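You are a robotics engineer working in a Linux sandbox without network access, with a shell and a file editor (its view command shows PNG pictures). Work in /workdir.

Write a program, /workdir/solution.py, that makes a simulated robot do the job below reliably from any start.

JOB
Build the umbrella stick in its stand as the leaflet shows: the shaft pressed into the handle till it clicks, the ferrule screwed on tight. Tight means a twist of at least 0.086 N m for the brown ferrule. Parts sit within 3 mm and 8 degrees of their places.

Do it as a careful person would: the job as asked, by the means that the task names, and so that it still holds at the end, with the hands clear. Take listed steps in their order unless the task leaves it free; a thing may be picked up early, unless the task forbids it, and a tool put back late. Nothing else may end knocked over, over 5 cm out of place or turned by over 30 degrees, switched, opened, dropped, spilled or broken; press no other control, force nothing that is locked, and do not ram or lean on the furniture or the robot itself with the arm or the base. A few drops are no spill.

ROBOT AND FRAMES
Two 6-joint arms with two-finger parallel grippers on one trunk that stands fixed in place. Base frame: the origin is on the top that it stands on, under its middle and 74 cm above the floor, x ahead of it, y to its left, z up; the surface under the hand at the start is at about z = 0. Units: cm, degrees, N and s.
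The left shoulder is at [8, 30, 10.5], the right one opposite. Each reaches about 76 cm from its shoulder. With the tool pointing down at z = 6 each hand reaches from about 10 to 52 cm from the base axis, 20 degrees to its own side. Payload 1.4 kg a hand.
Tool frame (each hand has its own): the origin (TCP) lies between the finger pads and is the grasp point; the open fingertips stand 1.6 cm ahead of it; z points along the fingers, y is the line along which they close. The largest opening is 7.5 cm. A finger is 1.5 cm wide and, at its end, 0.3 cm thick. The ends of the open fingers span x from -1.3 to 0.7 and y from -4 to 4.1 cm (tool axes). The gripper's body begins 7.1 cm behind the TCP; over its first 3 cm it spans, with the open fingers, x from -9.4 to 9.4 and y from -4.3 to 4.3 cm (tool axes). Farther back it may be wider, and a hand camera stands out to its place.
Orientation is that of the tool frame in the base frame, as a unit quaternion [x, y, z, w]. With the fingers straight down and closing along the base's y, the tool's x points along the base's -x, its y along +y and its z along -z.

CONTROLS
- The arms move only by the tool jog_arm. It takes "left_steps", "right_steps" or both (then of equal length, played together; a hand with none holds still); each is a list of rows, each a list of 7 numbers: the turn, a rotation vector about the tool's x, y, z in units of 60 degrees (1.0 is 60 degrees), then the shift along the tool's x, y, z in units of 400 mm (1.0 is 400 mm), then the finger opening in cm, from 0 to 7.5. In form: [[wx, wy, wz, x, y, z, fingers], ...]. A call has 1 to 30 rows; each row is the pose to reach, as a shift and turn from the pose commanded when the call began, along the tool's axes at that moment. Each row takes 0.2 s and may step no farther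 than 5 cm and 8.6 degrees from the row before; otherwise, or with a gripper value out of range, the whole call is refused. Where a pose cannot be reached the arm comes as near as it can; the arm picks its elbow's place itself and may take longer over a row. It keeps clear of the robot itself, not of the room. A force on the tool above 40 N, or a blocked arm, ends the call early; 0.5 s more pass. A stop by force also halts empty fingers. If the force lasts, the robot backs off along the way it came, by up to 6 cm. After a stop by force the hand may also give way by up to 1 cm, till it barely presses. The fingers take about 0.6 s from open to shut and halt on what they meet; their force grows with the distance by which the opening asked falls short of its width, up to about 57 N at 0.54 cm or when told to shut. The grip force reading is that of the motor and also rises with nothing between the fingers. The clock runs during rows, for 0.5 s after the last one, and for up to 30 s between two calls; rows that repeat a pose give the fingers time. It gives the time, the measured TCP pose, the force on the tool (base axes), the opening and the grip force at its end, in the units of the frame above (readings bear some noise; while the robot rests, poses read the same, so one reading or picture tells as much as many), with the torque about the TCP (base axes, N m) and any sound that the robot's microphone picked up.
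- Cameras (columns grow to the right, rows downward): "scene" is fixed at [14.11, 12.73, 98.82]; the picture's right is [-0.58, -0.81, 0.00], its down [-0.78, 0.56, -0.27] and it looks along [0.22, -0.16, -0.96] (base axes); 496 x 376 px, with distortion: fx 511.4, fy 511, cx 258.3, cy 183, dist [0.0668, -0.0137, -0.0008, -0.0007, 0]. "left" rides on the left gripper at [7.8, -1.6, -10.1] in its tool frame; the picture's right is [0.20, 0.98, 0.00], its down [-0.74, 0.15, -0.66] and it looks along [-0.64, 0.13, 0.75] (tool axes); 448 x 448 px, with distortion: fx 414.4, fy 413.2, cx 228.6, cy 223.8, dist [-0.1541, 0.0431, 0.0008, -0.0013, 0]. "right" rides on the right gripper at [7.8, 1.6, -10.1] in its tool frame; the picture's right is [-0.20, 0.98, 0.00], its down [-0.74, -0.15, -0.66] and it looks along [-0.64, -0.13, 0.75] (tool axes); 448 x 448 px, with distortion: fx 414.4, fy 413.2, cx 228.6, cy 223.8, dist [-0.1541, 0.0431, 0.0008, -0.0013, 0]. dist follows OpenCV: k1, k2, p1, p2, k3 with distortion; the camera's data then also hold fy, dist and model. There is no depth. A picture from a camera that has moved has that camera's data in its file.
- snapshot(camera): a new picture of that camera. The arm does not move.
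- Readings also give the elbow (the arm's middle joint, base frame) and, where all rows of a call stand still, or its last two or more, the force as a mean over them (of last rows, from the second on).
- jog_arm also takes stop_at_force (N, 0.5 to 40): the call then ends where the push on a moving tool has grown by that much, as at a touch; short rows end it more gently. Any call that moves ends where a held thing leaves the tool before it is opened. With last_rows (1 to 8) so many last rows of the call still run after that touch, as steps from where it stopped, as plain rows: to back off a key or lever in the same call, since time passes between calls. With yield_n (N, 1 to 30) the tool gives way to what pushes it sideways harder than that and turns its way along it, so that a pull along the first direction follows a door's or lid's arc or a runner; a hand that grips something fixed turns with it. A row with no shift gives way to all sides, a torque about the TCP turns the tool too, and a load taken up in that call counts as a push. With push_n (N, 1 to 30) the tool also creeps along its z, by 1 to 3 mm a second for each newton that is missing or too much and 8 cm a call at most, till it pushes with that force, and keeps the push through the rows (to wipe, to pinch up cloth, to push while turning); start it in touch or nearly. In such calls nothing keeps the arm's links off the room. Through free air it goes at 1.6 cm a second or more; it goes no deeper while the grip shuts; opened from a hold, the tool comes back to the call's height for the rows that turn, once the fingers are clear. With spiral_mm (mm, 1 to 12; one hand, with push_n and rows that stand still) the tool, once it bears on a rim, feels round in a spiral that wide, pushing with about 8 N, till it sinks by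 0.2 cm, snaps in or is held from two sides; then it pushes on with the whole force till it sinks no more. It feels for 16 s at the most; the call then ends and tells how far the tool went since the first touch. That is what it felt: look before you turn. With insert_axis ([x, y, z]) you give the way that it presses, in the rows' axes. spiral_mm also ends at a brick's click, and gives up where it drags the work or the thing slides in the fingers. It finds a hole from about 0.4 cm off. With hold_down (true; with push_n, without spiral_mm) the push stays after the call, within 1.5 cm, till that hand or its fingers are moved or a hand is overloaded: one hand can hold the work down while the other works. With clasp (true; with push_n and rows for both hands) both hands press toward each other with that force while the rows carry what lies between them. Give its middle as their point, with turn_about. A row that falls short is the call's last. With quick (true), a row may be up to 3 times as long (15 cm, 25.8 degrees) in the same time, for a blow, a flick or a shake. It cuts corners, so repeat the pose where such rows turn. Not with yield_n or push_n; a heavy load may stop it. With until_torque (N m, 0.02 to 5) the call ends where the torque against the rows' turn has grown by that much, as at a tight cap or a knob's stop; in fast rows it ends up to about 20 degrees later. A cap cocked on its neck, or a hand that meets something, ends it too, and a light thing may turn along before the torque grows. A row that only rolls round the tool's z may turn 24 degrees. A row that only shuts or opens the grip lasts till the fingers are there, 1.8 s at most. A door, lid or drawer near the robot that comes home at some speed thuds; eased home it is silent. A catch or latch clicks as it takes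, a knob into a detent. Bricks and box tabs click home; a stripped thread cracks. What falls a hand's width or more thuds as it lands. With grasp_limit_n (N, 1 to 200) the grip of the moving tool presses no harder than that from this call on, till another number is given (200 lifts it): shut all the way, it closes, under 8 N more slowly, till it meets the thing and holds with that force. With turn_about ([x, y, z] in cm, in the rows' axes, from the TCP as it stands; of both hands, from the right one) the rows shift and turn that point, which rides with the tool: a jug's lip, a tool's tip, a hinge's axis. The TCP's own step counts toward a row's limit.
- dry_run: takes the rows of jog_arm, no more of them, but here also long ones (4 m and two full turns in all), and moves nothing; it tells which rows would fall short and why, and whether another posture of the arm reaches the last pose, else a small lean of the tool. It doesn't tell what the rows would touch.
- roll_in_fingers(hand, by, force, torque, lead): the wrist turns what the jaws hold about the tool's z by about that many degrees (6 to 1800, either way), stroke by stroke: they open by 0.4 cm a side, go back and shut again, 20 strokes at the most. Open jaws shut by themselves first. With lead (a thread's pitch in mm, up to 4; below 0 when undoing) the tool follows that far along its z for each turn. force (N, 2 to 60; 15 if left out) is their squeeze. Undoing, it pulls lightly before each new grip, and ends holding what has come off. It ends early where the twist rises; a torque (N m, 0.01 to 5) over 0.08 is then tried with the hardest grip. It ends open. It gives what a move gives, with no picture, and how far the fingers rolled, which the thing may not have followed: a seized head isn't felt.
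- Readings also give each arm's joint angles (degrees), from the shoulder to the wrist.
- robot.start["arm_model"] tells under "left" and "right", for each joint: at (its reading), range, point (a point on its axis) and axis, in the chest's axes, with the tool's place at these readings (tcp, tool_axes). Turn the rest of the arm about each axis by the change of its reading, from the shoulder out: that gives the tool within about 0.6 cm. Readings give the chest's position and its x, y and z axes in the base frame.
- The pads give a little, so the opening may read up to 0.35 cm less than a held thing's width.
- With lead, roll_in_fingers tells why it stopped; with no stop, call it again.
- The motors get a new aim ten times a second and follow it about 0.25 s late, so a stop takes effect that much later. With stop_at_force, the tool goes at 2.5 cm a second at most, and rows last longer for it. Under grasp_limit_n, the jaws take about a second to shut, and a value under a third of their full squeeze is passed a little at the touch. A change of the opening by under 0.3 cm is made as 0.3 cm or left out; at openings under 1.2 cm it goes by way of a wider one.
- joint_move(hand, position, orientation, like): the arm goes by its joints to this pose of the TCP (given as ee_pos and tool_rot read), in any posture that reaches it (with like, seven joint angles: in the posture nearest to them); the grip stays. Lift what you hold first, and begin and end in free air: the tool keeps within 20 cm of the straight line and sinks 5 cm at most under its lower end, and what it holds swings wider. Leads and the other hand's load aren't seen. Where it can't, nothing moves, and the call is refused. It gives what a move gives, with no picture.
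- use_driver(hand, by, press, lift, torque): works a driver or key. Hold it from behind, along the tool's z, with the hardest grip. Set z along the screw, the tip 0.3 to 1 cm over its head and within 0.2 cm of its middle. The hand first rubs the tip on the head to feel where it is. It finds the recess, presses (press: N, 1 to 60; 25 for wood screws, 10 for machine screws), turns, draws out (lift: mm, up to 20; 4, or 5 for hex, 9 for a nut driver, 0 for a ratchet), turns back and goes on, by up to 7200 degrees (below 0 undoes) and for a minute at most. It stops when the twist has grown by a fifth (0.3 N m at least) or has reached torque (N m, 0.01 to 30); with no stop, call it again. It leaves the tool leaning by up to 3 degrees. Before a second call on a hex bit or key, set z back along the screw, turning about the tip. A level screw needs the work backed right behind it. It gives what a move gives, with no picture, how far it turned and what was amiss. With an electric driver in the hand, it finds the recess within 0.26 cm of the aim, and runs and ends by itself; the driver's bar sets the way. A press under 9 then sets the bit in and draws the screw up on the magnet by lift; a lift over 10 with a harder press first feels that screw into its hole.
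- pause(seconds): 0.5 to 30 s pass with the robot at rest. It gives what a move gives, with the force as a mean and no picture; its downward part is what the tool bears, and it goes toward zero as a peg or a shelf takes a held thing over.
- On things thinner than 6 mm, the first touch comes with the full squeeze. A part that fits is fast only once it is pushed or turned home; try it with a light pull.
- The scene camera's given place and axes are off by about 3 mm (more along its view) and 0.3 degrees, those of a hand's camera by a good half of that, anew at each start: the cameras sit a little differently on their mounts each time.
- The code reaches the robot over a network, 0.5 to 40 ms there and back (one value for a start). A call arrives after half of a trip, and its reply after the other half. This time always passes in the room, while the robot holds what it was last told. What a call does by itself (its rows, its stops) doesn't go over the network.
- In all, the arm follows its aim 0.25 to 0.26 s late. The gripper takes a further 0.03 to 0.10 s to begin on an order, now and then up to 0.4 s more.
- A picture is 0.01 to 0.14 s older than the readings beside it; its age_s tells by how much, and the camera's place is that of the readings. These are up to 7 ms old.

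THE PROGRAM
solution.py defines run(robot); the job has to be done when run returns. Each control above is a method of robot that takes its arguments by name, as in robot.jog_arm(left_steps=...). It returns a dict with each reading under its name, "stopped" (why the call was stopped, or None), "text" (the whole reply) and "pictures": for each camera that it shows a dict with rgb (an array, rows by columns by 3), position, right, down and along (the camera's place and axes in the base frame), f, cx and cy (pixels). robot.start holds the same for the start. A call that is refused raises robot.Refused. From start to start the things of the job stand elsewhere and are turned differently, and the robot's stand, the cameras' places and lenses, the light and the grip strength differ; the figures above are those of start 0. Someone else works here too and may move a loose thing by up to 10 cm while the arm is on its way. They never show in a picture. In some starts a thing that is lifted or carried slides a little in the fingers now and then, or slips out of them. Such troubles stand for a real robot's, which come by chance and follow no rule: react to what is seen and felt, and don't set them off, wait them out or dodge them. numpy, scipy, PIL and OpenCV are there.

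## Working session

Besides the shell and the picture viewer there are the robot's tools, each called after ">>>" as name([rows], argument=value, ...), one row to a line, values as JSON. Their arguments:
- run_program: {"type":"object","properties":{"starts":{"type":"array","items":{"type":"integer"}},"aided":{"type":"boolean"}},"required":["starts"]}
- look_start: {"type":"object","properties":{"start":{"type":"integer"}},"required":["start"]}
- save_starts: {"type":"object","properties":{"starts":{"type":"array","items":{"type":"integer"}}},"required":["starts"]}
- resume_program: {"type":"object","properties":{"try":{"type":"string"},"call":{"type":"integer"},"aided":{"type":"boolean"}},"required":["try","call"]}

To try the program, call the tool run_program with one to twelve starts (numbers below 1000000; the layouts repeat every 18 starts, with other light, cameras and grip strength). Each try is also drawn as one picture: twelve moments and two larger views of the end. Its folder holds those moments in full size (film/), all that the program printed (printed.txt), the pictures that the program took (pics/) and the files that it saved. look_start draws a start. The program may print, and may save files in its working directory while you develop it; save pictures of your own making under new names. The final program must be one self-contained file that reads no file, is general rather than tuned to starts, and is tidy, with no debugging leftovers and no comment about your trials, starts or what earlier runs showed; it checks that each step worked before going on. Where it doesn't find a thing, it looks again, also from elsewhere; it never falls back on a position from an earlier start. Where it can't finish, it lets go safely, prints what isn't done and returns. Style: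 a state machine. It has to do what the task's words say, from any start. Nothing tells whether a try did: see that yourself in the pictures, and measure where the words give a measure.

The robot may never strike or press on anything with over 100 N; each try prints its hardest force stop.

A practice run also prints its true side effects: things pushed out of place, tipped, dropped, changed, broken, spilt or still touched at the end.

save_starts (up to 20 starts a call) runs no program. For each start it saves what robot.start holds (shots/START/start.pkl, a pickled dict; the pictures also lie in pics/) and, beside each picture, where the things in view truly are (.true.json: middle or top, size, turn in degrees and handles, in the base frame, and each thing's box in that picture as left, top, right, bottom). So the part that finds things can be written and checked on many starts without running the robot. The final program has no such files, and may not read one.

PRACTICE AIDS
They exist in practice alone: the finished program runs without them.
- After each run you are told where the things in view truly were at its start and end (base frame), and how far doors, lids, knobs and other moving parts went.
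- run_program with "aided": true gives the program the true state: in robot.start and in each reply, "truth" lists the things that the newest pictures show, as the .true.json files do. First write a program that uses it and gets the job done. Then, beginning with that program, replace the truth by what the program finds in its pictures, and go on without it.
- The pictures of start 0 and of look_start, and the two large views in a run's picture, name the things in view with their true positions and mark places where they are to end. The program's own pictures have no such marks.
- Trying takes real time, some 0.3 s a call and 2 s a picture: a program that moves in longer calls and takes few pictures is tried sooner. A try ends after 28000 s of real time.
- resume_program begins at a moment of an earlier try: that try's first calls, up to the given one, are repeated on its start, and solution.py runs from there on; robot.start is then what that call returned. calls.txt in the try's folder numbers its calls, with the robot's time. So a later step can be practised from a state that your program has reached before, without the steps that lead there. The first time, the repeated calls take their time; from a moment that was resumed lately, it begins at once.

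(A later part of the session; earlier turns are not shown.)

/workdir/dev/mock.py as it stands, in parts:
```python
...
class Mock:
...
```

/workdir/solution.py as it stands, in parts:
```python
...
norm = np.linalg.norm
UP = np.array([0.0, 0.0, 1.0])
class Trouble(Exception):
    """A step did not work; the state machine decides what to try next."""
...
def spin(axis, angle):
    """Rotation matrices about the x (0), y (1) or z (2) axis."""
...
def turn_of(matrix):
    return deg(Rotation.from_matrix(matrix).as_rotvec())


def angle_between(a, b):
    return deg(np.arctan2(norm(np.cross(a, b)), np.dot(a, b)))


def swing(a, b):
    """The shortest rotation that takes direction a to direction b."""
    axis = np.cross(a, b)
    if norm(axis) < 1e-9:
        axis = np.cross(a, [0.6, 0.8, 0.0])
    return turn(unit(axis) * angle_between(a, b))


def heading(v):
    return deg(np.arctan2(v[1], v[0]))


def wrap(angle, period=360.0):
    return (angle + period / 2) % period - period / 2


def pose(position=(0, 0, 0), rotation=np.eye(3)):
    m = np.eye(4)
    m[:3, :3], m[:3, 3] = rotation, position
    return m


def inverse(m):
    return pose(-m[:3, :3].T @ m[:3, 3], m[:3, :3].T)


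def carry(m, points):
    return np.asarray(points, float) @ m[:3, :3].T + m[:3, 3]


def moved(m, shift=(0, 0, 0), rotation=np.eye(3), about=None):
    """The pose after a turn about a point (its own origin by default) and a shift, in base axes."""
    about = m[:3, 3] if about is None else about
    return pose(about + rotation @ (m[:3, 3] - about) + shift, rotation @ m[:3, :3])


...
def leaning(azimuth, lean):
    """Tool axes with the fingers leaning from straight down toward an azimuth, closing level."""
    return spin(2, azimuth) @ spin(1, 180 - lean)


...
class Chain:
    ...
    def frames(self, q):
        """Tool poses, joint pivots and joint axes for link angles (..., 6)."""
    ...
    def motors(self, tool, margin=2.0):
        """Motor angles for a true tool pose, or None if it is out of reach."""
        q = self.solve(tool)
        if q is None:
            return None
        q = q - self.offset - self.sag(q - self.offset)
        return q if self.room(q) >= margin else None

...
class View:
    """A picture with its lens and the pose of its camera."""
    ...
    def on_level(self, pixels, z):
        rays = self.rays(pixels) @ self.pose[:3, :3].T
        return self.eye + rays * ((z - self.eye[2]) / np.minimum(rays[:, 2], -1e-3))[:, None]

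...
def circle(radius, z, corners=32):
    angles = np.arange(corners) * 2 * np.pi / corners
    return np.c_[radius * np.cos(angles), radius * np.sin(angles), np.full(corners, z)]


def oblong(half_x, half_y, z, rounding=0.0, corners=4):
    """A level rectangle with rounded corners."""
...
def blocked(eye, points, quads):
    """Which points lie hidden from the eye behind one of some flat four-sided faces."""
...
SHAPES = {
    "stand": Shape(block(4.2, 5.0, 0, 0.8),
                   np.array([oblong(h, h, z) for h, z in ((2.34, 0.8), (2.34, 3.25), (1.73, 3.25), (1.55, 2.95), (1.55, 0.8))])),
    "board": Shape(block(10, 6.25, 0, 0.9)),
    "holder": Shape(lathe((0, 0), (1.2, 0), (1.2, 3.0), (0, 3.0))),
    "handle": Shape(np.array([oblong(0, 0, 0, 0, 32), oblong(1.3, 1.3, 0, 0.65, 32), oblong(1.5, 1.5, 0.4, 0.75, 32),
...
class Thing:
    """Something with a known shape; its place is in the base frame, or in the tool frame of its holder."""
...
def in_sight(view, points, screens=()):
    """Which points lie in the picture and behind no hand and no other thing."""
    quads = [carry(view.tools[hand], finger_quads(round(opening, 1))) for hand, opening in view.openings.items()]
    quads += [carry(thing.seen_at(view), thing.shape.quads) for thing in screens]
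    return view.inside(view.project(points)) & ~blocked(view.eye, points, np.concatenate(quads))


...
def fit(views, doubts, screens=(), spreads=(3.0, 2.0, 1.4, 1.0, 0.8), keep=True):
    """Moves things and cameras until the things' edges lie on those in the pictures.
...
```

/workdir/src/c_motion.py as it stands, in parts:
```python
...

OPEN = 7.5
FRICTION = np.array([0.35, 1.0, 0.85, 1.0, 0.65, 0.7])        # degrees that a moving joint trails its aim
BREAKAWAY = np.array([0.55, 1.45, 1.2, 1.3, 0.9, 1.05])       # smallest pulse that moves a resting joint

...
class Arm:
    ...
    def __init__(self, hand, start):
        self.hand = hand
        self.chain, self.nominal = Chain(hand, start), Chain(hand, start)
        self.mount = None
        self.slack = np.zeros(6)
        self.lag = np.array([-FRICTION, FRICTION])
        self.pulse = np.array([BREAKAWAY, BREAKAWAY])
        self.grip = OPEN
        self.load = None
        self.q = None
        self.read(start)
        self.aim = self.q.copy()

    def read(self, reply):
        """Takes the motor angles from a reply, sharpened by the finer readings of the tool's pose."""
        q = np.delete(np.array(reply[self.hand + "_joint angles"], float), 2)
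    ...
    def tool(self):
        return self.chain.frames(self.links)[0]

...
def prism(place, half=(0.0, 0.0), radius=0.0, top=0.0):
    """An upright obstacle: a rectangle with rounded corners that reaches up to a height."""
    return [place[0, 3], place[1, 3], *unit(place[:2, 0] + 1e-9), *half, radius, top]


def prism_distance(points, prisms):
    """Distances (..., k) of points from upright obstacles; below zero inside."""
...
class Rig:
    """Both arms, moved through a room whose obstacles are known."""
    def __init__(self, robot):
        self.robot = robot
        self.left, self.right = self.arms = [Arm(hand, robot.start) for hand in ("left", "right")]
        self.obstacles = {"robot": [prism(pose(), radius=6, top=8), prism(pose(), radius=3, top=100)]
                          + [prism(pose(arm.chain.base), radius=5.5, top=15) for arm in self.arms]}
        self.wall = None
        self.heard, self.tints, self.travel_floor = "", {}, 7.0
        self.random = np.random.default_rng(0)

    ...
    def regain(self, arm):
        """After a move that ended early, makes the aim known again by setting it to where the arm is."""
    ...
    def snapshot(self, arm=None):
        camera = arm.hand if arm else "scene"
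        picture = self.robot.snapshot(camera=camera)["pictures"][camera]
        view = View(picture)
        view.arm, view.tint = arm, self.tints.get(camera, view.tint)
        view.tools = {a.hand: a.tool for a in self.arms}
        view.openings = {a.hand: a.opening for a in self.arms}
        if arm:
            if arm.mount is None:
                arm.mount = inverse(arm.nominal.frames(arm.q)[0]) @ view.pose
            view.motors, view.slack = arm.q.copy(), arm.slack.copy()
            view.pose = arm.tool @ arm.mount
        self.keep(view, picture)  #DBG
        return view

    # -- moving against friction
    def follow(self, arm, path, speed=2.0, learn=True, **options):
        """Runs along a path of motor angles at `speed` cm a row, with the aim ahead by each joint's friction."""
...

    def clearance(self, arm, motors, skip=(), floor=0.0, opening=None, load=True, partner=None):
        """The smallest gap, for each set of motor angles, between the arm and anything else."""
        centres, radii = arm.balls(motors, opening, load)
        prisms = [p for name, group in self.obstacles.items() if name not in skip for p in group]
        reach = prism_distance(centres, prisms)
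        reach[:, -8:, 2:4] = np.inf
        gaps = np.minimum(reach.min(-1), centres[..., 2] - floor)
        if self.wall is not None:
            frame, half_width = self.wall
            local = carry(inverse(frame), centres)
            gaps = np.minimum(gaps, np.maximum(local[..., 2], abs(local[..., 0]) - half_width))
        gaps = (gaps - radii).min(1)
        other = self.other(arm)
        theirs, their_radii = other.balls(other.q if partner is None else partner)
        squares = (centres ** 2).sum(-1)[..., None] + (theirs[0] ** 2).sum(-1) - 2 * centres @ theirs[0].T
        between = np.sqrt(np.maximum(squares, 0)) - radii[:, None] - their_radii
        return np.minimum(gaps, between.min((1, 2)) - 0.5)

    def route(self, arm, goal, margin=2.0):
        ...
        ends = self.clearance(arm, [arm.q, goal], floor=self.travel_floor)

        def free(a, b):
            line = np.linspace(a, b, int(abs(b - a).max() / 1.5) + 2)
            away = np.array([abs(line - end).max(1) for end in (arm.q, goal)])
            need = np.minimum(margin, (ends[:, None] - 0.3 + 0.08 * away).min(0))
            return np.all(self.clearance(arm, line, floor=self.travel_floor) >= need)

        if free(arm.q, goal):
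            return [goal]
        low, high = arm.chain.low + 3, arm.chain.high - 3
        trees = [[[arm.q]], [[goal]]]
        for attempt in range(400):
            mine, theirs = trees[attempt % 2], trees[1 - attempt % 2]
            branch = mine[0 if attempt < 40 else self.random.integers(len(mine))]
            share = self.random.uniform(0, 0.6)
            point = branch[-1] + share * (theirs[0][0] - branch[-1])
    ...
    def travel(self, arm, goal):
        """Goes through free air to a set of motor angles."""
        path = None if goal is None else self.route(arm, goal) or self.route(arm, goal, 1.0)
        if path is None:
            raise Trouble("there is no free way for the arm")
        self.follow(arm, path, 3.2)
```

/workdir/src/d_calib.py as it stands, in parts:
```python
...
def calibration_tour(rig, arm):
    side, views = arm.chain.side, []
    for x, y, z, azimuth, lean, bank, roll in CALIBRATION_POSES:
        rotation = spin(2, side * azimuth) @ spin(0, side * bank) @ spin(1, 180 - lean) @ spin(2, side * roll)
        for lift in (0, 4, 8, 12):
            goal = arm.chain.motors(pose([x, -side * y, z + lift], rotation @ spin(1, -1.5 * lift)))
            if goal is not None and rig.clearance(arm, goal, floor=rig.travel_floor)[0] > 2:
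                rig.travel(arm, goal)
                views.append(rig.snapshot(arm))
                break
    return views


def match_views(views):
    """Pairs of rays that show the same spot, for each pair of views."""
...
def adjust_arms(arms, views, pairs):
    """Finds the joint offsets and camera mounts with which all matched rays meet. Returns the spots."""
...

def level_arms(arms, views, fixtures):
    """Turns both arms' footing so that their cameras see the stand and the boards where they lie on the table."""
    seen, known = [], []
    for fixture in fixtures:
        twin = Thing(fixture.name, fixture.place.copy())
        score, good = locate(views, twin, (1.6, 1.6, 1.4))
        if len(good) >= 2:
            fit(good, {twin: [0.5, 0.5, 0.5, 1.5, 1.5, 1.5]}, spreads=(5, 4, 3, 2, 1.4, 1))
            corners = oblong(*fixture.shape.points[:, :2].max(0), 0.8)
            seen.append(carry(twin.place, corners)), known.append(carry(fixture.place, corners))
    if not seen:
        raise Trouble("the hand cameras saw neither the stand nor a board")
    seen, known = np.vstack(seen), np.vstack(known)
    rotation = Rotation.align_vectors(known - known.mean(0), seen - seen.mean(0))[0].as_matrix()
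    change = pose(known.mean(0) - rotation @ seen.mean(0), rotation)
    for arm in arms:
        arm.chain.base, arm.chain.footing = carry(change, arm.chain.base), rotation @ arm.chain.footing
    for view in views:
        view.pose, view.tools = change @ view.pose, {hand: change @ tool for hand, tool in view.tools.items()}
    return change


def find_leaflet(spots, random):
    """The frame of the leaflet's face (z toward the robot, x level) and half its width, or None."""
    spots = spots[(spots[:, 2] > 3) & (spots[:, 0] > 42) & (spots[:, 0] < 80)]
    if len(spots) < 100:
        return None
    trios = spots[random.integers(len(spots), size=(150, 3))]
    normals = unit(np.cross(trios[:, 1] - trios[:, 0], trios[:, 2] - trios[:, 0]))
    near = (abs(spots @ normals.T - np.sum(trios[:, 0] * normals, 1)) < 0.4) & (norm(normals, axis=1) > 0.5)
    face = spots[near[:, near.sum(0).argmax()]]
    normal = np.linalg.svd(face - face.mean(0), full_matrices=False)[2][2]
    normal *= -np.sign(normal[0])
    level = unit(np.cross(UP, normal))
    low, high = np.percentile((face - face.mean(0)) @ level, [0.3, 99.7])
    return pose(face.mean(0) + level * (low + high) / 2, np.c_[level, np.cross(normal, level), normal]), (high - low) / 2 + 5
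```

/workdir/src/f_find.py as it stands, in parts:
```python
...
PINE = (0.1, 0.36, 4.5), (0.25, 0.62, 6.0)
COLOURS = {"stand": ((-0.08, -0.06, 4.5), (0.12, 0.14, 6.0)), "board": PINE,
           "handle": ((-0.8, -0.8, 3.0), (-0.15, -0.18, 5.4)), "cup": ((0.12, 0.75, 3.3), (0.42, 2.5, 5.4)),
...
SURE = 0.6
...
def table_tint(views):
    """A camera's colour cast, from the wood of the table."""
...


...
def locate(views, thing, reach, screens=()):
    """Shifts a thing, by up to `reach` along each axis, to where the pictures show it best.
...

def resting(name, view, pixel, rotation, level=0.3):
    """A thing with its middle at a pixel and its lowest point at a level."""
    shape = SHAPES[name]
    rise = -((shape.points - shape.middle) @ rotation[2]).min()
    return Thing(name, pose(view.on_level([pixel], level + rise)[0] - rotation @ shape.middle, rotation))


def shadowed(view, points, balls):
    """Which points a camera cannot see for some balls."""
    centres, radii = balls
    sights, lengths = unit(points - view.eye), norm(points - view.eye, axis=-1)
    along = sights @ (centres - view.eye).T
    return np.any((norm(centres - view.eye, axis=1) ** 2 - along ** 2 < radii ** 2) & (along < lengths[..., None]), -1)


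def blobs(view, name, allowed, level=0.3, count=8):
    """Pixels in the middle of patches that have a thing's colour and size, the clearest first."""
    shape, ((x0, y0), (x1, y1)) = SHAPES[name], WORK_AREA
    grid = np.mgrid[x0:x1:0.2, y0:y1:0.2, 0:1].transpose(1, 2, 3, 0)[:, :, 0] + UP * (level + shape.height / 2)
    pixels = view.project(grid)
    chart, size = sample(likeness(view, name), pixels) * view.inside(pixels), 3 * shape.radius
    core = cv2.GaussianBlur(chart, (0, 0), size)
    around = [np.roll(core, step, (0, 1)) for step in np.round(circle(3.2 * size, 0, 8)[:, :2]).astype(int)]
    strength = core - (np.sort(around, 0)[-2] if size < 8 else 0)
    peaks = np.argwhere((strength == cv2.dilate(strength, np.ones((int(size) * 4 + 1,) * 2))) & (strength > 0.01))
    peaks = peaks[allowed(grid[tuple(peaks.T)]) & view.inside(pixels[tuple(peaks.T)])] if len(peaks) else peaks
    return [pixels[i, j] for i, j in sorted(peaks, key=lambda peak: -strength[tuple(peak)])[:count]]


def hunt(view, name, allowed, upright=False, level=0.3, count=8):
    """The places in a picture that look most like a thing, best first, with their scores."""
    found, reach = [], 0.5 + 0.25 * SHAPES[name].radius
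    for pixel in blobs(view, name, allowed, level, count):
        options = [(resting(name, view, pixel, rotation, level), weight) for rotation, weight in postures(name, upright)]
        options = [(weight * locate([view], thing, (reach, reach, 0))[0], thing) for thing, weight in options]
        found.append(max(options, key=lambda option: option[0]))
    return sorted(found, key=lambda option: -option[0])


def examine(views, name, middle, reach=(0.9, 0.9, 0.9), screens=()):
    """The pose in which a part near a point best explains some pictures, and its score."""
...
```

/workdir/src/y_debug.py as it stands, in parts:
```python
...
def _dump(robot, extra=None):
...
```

```bash
cd /workdir && python3 - <<'E'
s=open('src/c_motion.py').read()
s=s.replace('''        self.mount = None
        self.slack''','''        self.slack''')
s=s.replace('''        self.aim = self.q.copy()

    def read''','''        self.aim = self.q.copy()
        self.mount = inverse(self.nominal.frames(self.q)[0]) @ View(start["pictures"][hand]).pose

    def read''')
s=s.replace('''            if arm.mount is None:
                arm.mount = inverse(arm.nominal.frames(arm.q)[0]) @ view.pose
''','')
s=s.replace('''            view.pose = arm.tool @ arm.mount
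''','''            view.pose = arm.tool @ arm.mount
        else:
            view.pose = self.scene_error @ view.pose
''')
s=s.replace('''        self.wall = None
        self.heard, self.tints, self.travel_floor = "", {}, 7.0''','''        self.wall, self.scene_error = None, np.eye(4)
        self.heard, self.tints = "", {}''')
s=s.replace('''OPEN = 7.5
''','''OPEN = 7.5
TRAVEL_FLOOR = 6.0
''')
a=s.index("    def clearance(self");b=s.index("        if free(arm.q, goal):")
s=s[:a]+'''    def gaps(self, arm, motors, skip=(), opening=None, load=True, partner=None):
        """For each set of motor angles: the arm's smallest gap to anything else, and its height over the table."""
        centres, radii = arm.balls(motors, opening, load)
        prisms = [p for name, group in self.obstacles.items() if name not in skip for p in group]
        reach = prism_distance(centres, prisms)
        reach[:, -8:, 2:4] = np.inf
        gaps = reach.min(-1)
        if self.wall is not None:
            frame, half_width = self.wall
            local = carry(inverse(frame), centres)
            gaps = np.minimum(gaps, np.maximum(local[..., 2], abs(local[..., 0]) - half_width))
        other = self.other(arm)
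        theirs, their_radii = other.balls(other.q if partner is None else partner)
        squares = (centres ** 2).sum(-1)[..., None] + (theirs[0] ** 2).sum(-1) - 2 * centres @ theirs[0].T
        between = np.sqrt(np.maximum(squares, 0)) - radii[:, None] - their_radii
        wrist = arm.chain.frames(np.atleast_2d(motors))[1]
        unfolded = norm(wrist[:, 4] - wrist[:, 1], axis=1) - 17.5
        return (np.min([(gaps - radii).min(1), between.min((1, 2)) - 0.7, unfolded], 0),
                (centres[..., 2] - radii).min(1))

    def clearance(self, arm, motors, floor=0.0, **options):
        gaps, heights = self.gaps(arm, motors, **options)
        return min(gaps.min(), heights.min() - floor)

    def route(self, arm, goal, margin=2.0):
        """A path of motor angles to the goal that keeps clear of everything, or None."""
        ends = np.array(self.gaps(arm, [arm.q, goal]))[..., None]

        def free(a, b):
            line = np.linspace(a, b, int(abs(b - a).max() / 1.5) + 2)
            away = np.array([abs(line - end).max(1) for end in (arm.q, goal)])
            need = np.minimum([[margin], [TRAVEL_FLOOR + margin]], (ends - 0.3 + [[[0.08]], [[0.15]]] * away).min(1))
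            return np.all(np.array(self.gaps(arm, line)) >= need)

'''+s[b:]
s=s.replace('''        self.follow(arm, path, 3.2)
''','''        if abs(goal - arm.q).max() > 1:
            self.follow(arm, path, 3.2)
''')
open('src/c_motion.py','w').write(s)

s=open('src/d_calib.py').read()
s=s.replace("rig.clearance(arm, goal, floor=rig.travel_floor)[0] > 2","rig.clearance(arm, goal, TRAVEL_FLOOR) > 2")
a=s.index("def level_arms");b=s.index("def find_leaflet")
s=s[:a]+'''def level_arms(arms, views, fixtures):
    """Tilts and lifts both arms' footing so that their cameras see the stand and the boards lie on the table."""
    seen = []
    for fixture in fixtures:
        good = locate(views, fixture, (2.2, 2.2, 1.8))[1]
        if len(good) >= 2:
            fit(good, {fixture: [0.5, 0.5, 0.5, 1.5, 1.5, 3]}, spreads=(5, 4, 3, 2, 1.4, 1))
            seen.append(carry(fixture.place, oblong(*fixture.shape.points[:, :2].max(0), 0)))
    if not seen:
        raise Trouble("the hand cameras saw neither the stand nor a board")
    middle = np.vstack(seen).mean(0)
    normal = np.linalg.svd(np.vstack(seen) - middle)[2][2]
    change = moved(np.eye(4), -UP * middle[2], swing(normal * np.sign(normal[2]), UP), middle)
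    for arm in arms:
        arm.chain.base, arm.chain.footing = carry(change, arm.chain.base), change[:3, :3] @ arm.chain.footing
    for view in views:
        view.pose, view.tools = change @ view.pose, {hand: change @ tool for hand, tool in view.tools.items()}
    for fixture in fixtures:
        place = change @ fixture.place
        fixture.place = pose(place[:3, 3] * [1, 1, 0], spin(2, heading(place[:3, 0])))
    return change


'''+s[b:]
open('src/d_calib.py','w').write(s)

s=open('src/f_find.py').read()
s=s.replace('"board": PINE,','"board": PINE, "holder": PINE,')
a=s.index("def resting");b=s.index("def shadowed")
s=s[:a]+'''def resting(name, view, pixel, rotation, support):
    """A thing with its middle at a pixel and its lowest point on whatever supports it there."""
    shape, level = SHAPES[name], 0.6
    rise = -((shape.points - shape.middle) @ rotation[2]).min()
    for _ in range(2):
        level = support(name, view.on_level([pixel], level + rise)[0])
    return Thing(name, pose(view.on_level([pixel], level + rise)[0] - rotation @ shape.middle, rotation))


'''+s[b:]
s=s.replace("def blobs(view, name, allowed, level=0.3, count=8):","def blobs(view, name, allowed, count):").replace("UP * (level + shape.height / 2)","UP * (0.5 + shape.height / 2)")
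s=s.replace("def hunt(view, name, allowed, upright=False, level=0.3, count=8):","def hunt(view, name, allowed, support, upright=False, count=8):").replace("blobs(view, name, allowed, level, count)","blobs(view, name, allowed, count)").replace("pixel, rotation, level), weight)","pixel, rotation, support), weight)")
open('src/f_find.py','w').write(s)
E
cat > src/g_bench.py <<'E'


# ------------------------------------------------------------------------ what lies on the table

PEGS = np.array([(x, y, 0.9) for x in (-6.5, 0, 6.5) for y in (-3, 3)])
DISCS = ("washer", "rosette", "cap")
SEARCH_ORDER = ("handle", "rosette", "washer", "cup", "ferrule", "cap", "runner", "notch", "sleeve", "spring")
PARKING = [(22, 44, 26, -42, 30), (34, -8, 27, 40, 45)]     # x, y toward its own side, z, azimuth inward, lean


def footprint(thing):
    """The upright obstacles that cover a thing."""
    place, points = thing.place, carry(thing.place, thing.shape.points)
    top = points[:, 2].max()
    if thing.name == "stand":
        return [prism(place, (4.2, 5.0), top=0.9), prism(place, (2.34, 2.34), top=top)]
    if thing.name == "board":
        return [prism(place, (10, 6.25), top=top)] + [prism(pose(p), radius=0.4, top=2.2) for p in carry(place, PEGS)]
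    centre, size, yaw = cv2.minAreaRect(points[:, :2].astype(np.float32))
    radius = min(size) / 2 * (1.0 if place[2, 2] > 0.7 and thing.name != "handle" else 0.4)
    return [prism(pose([*centre, 0], spin(2, yaw)), np.array(size) / 2 - radius, radius, top)]


def middle_of(thing):
    return carry(thing.place, thing.shape.middle)


class Bench:
    """The things on the table, and the looking that keeps this knowledge fresh."""

    def __init__(self, rig):
        self.rig = rig
        self.things, self.views, self.scenes = {}, [], []

    def note(self, key, thing):
        self.things[key] = thing
        self.rig.obstacles[key] = footprint(thing)

    def forget(self, key):
        self.things.pop(key, None), self.rig.obstacles.pop(key, None)

    @property
    def boards(self):
        return [thing for thing in self.things.values() if thing.name == "board"]

    def support(self, name, point):
        """The height at which a thing rests at a point of the table."""
        for fixture in self.things.values():
            local = carry(inverse(fixture.place), point)[:2]
            if fixture.name == "stand" and np.all(abs(local) < (4.2, 5.0)):
                return 0.8
            if fixture.name == "board" and np.all(abs(local) < (10, 6.25)):
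                return 1.9 if name in DISCS and norm(PEGS[:, :2] - local, axis=1).min() < 1.3 else 0.9
        return 0.0

    def screens(self, name, point):
        """The known things that may hide part of something at a point."""
        return [thing for key, thing in self.things.items()
                if key != name and thing.name != "board" and norm((thing.place[:3, 3] - point)[:2]) < 9]

    def open_table(self, points, margin=0.0):
        """Which points lie in front of the leaflet and beside the robot."""
        free = prism_distance(points * [1, 1, 0], self.rig.obstacles["robot"]).min(1) > margin
        if self.rig.wall is not None:
            local = carry(inverse(self.rig.wall[0]), points * [1, 1, 0])
            free &= (local[:, 2] > margin) | (abs(local[:, 0]) > self.rig.wall[1] - 5)
        return free

    # -- looking

    def park(self, arm, place=PARKING[0]):
        x, y, z, azimuth, lean = place
        side = arm.chain.side
        self.rig.travel(arm, arm.chain.motors(pose([x, -side * y, z], leaning(side * azimuth, lean))))

    def hidden(self, view, points):
        return np.any([shadowed(view, points, balls) for balls in view.balls], 0)

    def scene(self):
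        view = self.rig.snapshot()
        view.balls = [(centres[0], radii + 0.5) for centres, radii in (arm.balls(arm.q) for arm in self.rig.arms)]
        return view

    def overview(self):
        """Scene pictures that together show the whole table; what was seen before no longer counts."""
        for arm in self.rig.arms:
            self.park(arm)
        self.views, self.scenes = [], [self.scene()]
        grid = np.mgrid[10:50:2, -26:35:2, 0:1].reshape(3, -1).T
        for arm, balls in zip(self.rig.arms, self.scenes[0].balls):
            if shadowed(self.scenes[0], grid, balls).mean() > 0.05:
                self.park(arm, PARKING[1])
                self.scenes.append(self.scene())
                self.park(arm)

    def vantage(self, arm, point, bearing, lean, distance, partner=None, screens=(), margin=2.0):
        """Motor angles that give a camera a free sight of a point, near a wished bearing, lean and distance."""
        options = np.mgrid[-90:91:15, 0:61:12, 0:10:3, -18:10:9].reshape(4, -1).T
        costs = np.sum(((options - (0, lean, 0, -9)) / (25, 20, 4, 14)) ** 2, 1)
        quads = [carry(thing.place, thing.shape.quads) for thing in screens]
        for (swerve, tilt, extra, dip), cost in zip(options[np.argsort(costs)], np.sort(costs)[:700]):
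            camera = pose(rotation=leaning(bearing + swerve, tilt)) @ arm.mount
            eye = point - (distance + extra) * camera[:3, :3] @ spin(0, -dip)[:, 2]
            goal = arm.chain.motors(pose(eye - camera[:3, 3], leaning(bearing + swerve, tilt)), 3.0)
            if (goal is not None and self.rig.clearance(arm, goal, 4.0, partner=partner) > margin
                    and not (quads and blocked(eye, point[None], np.concatenate(quads))[0])):
                return cost, goal
        return np.inf, None

    def sightings(self, point, count=3):
        """The stored hand pictures that show a point best, from different sides."""
        ring = point + circle(1.5, 0, 6)
        views = [view for view in self.views if norm(view.eye - point) < 38 and view.eye[2] > 0.4 * norm(view.eye - point)
                 and in_sight(view, ring).all()]
        chosen = []
        for view in sorted(views, key=lambda view: norm(view.eye - point)):
            if all(angle_between(view.eye - point, other.eye - point) > 18 for other in chosen):
                chosen.append(view)
        return chosen[:count]

    def look(self, point, distance=22.0, arms=None):
        """Takes one more hand picture of a point, from a new side."""
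        taken = [heading(point - view.eye) for view in self.sightings(point, 9)]
        options = []
        for arm in arms or self.rig.arms:
            radial = heading(point - arm.chain.base)
            for bearing in radial + np.array([0, -50, 50]):
                if all(abs(wrap(bearing - other)) > 30 for other in taken):
                    cost, goal = self.vantage(arm, point, bearing, 5, distance, self.parked(self.rig.other(arm)))
                    options.append((cost + (2 if self.is_parked(arm) else 0) + abs(bearing - radial) / 50, goal, arm))
        cost, goal, arm = min(options, key=lambda option: option[0], default=(0, None, None))
        if goal is not None:
            self.park(self.rig.other(arm))
            self.rig.travel(arm, goal)
            self.views.append(self.rig.snapshot(arm))
        return goal is not None

    def parked(self, arm):
        x, y, z, azimuth, lean = PARKING[0]
        return arm.chain.motors(pose([x, -arm.chain.side * y, z], leaning(arm.chain.side * azimuth, lean)))

    def is_parked(self, arm):
        return abs(arm.q - self.parked(arm)).max() < 4

    # -- finding

    def find_fixtures(self):
        """Finds the stand and the two peg boards in the scene pictures."""
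        self.rig.tints["scene"] = table_tint(self.scenes)
        for view in self.scenes:
            view.tint = self.rig.tints["scene"]
        for key, name in (("stand", "stand"), ("board 1", "board"), ("board 2", "board")):
            def allowed(points):
                apart = [norm(points[:, :2] - thing.place[:2, 3], axis=1) > 9 for thing in self.things.values()]
                return np.all([points[:, 0] < 48, abs(points[:, 1]) < 32, *apart], 0)

            options = [(score, thing, view) for view in self.scenes
                       for score, thing in hunt(view, name, allowed, lambda *_: 0.0, True, 3)]
            score, thing, view = max(options, key=lambda option: option[0], default=(0, None, None))
            self.rig.log("fixture", key, round(score, 2), thing and thing.place[:3, 3])  #DBG
            if score < 0.15:
                raise Trouble(f"the {name} is not to be seen")
            fit([view], {thing: [1, 1, 1e-3, 1e-3, 1e-3, 5]})
            self.note(key, thing)

    def calibrate(self):
        """Learns where the hands and cameras truly are. The shaft may stand anywhere on a board meanwhile."""
        rig, fixtures = self.rig, list(self.things.values())
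        rig.obstacles["shaft"] = [prism(board.place, (6.5, 3), 1.0, 18.6) for board in self.boards]
        for arm in rig.arms:
            self.park(rig.other(arm))
            self.views += calibration_tour(rig, arm)
            for fixture in fixtures:
                point = middle_of(fixture)
                goal = self.vantage(arm, point, heading(point - arm.chain.base), 5, 25)[1]
                if goal is not None:
                    rig.travel(arm, goal)
                    self.views.append(rig.snapshot(arm))
        spots = adjust_arms(rig.arms, self.views, match_views(self.views))
        for arm in rig.arms:
            own = [view for view in self.views if view.arm is arm]
            rig.tints[arm.hand] = table_tint(own) * [1, 1, 0]
            for view in own:
                view.tint = rig.tints[arm.hand]
        change = level_arms(rig.arms, self.views, fixtures)
        rig.log("calibrated", len(self.views), len(spots), [arm.chain.offset for arm in rig.arms], turn_of(change[:3, :3]), [f.place[:2, 3] for f in fixtures])  #DBG
        rig.wall = find_leaflet(carry(change, spots), rig.random)
        for key, fixture in list(self.things.items()):
            self.note(key, fixture)
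        view, given = self.scenes[0], self.scenes[0].pose
        fit([view], {view: [0.5, 0.5, 0.5, 0.4, 0.4, 1.5], **{Thing(f.name, f.place): 1e-3 for f in fixtures}},
            spreads=(6, 4, 3, 2, 1.4, 1))
        rig.scene_error = view.pose @ inverse(given) @ rig.scene_error
        for other in self.scenes:
            other.pose = view.pose

    def find_holder(self):
        """Finds the peg that holds the shaft."""
        options = []
        for point in np.vstack([carry(board.place, PEGS) for board in self.boards]):
            holder, shaft = Thing("holder", pose(point)), Thing("shaft", pose(point))
            views = [view for view in self.views + self.scenes if norm(view.eye - point) < 48 or not view.arm]
            options.append((locate(views, holder, (0.3, 0.3, 0.1))[0] * locate(views, shaft, (0.3, 0.3, 0), [holder])[0], point))
        self.rig.log("holder", np.sqrt(sorted(o[0] for o in options)[::-1][:4]))  #DBG
        for _, point in sorted(options, key=lambda option: -option[0])[:4]:
            holder, shaft = Thing("holder", pose(point)), Thing("shaft", pose(point))
            while len(self.sightings(point + 3 * UP)) < 2 and self.look(point + 3 * UP, 24):
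                pass
            views = self.sightings(point + 3 * UP)
            score = locate(views, holder, (0.4, 0.4, 0.2))[0] * locate(views, shaft, (0.4, 0.4, 0), [holder])[0]
            self.rig.log("holder", point, len(views), np.sqrt(score).round(2), holder.place[:3, 3] - point, shaft.place[:3, 3] - point)  #DBG
            if score > 0.2 ** 2:
                self.note("holder", Thing("holder", pose(point))), self.note("shaft", shaft)
                return
        raise Trouble("the shaft is not to be seen")

    def hints(self, name, pictures):
        """Places where pictures hint at a part, the likeliest first."""
        claimed = [p for key, thing in self.things.items() if key != name and thing.name != "board"
                   for p in footprint(thing)[-1:]]
        found = []
        for view in pictures:
            def allowed(points):
                free = self.open_table(points) & (prism_distance(points * [1, 1, 0], claimed).min(1) > 0.2)
                return free & (in_sight(view, points) if view.arm else ~self.hidden(view, points))

            found += hunt(view, name, allowed, self.support, count=3 if view.arm else 7)
        distinct = []
        for score, thing in sorted(found, key=lambda option: -option[0]):
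            if score > 0.12 and all(norm(middle_of(thing) - point) > 2 for _, point in distinct):
                distinct.append((score, middle_of(thing)))
        return distinct

    def verify(self, name, point, eager):
        """How well a part at a point explains the hand pictures; if eager, takes those that are missing."""
        for _ in range(3):
            if len(self.sightings(point)) >= 2 or not eager or not self.look(point):
                break
        views = self.sightings(point)
        if not views:
            return 0.0, None
        score, thing = examine(views, name, point, screens=self.screens(name, point))
        self.rig.log("  verify", name, point, len(views), round(score, 2), middle_of(thing), thing.place[:3, 2])  #DBG
        return score, thing

    def find(self, name, pictures):
        """Looks for a part wherever some pictures hint at it, and notes it if it is there."""
        hints, best, where = self.hints(name, pictures)[:5], 0.0, None
        self.rig.log("hints", name, [(round(float(s), 2), p[:2].round(0)) for s, p in hints])  #DBG
        for likelihood, point in hints:
            if best > SURE and likelihood < 0.6 * hints[0][0]:
                break
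            score, thing = self.verify(name, point, best < SURE)
            if score > best:
                best, where = score, thing
        if where is not None and len(self.sightings(middle_of(where))) < 2:
            best, where = self.verify(name, middle_of(where), True)
        if best > 0.35:
            self.note(name, where)
        return best > 0.35
E
cat > dev/t7.py <<'E'
def run(robot):
    rig=Rig(robot);T={t['name']:t for t in robot.start['truth']};X=dict(T=T)
    try: body(robot,rig,T,X)
    finally: _dump(robot,X)
NAMES=dict(handle='square blue handle',cup='yellow tip cup',spring='buffer spring',runner='slim runner',sleeve='white stop sleeve',notch='top notch',washer='green felt washer',rosette='red rosette',cap='silver top cap',shaft='short shaft',ferrule='brown ferrule')
def body(robot,rig,T,X):
    for arm in rig.arms:
        p=arm.tool[:3,3];rig.follow(arm,[arm.chain.motors(pose([p[0],p[1],z],leaning(0,np.interp(z,[13,16,25],[0,14,40]))),-3) for z in np.linspace(p[2]+1,25,12)],1.5);rig.regain(arm)
    rig.obstacles['shaft']=[prism(pose([35,0,0]),(20,34),top=18.6)]
    b=Bench(rig);b.overview();b.find_fixtures();rig.tag='cal';b.calibrate();rig.tag='look';b.find_holder()
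    for n in SEARCH_ORDER:
        t0=time.process_time();b.find(n,b.scenes);rig.log('cpu',round(time.process_time()-t0,1))
    X['things']={k:(t.name,t.place) for k,t in b.things.items()};X['chains']={a.hand:(a.chain.offset,a.chain.base,a.chain.footing,a.mount) for a in rig.arms};X['poses']={v.index:(v.pose,v.tools,v.tint) for v in b.views+b.scenes};X['wall']=rig.wall
    for n,k in NAMES.items():
        if k in T: rig.log('RESULT',n,(middle_of(b.things[n])-T[k]['centre'],round(angle_between(b.things[n].place[:3,2],UP)),T[k].get('tilt')) if n in b.things else 'MISSING')
E
cat src/[a-g]_*.py src/y_debug.py dev/t7.py > solution.py
cat > /tmp/m.py <<'E'
import sys;sys.path.insert(0,'/workdir/dev')
from mock import *
os.makedirs('/tmp/mock',exist_ok=True);os.chdir('/tmp/mock')
G={};exec(compile(open('/workdir/solution.py').read(),'/workdir/solution.py','exec'),G)
G['match_views']=lambda v:[];G['adjust_arms']=lambda *a:np.zeros((1,3));G['level_arms']=lambda *a:np.eye(4);G['table_tint']=lambda v:np.zeros(3)
m=Mock(G,int(sys.argv[1]))
try: G['run'](m)
finally: print(m.t,len(G['VIEWS']))
E
time python3 /tmp/m.py 1; cut -c1-200 /tmp/mock/log.txt | head -30
```

```text
98.60000000000075 23
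[7 14s] fixture stand 0.86 [34.88  4.62  0.  ]
[7 14s] fixture board 1 0.23 [28.92 21.7   0.  ]
[7 14s] fixture board 2 0.21 [ 30.65 -13.36   0.  ]
[53 99s] calibrated 22 1 [array([0., 0., 0., 0., 0., 0.]), array([0., 0., 0., 0., 0., 0.])] [0. 0. 0.] [array([34.93,  4.65]), array([28.93, 21.73]), array([ 30.61, -13.22])]
[53 99s] holder [0.15 0.12 0.09 0.09]
[53 99s] holder [35.06 25.42  0.9 ] 2 0.06 [-0.27  0.33  0.  ] [-0.4   0.33  0.  ]
[53 99s] holder [ 37.4  -10.93   0.9 ] 2 0.12 [0. 0. 0.] [0.13 0.07 0.  ]
[53 99s] holder [ 36.76 -16.9    0.9 ] 3 0.08 [-0.2   0.13 -0.07] [0.2  0.07 0.  ]
[53 99s] holder [ 30.29 -16.2    0.9 ] 2 0.07 [ 0.07 -0.4   0.07] [0.13 0.2  0.  ]Traceback (most recent call last):
  File "/tmp/m.py", line 7, in <module>
    try: G['run'](m)
         ~~~~~~~~^^^
  File "/workdir/solution.py", line 1368, in run
    try: body(robot,rig,T,X)
         ~~~~^^^^^^^^^^^^^^^
  File "/workdir/solution.py", line 1375, in body
    b=Bench(rig);b.overview();b.find_fixtures();rig.tag='cal';b.calibrate();rig.tag='look';b.find_holder()
                                                                                           ~~~~~~~~~~~~~^^
  File "/workdir/solution.py", line 1290, in find_holder
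    raise Trouble("the shaft is not to be seen")
Trouble: the shaft is not to be seen

real	0m6.115s
user	0m5.726s
sys	0m0.232s
```

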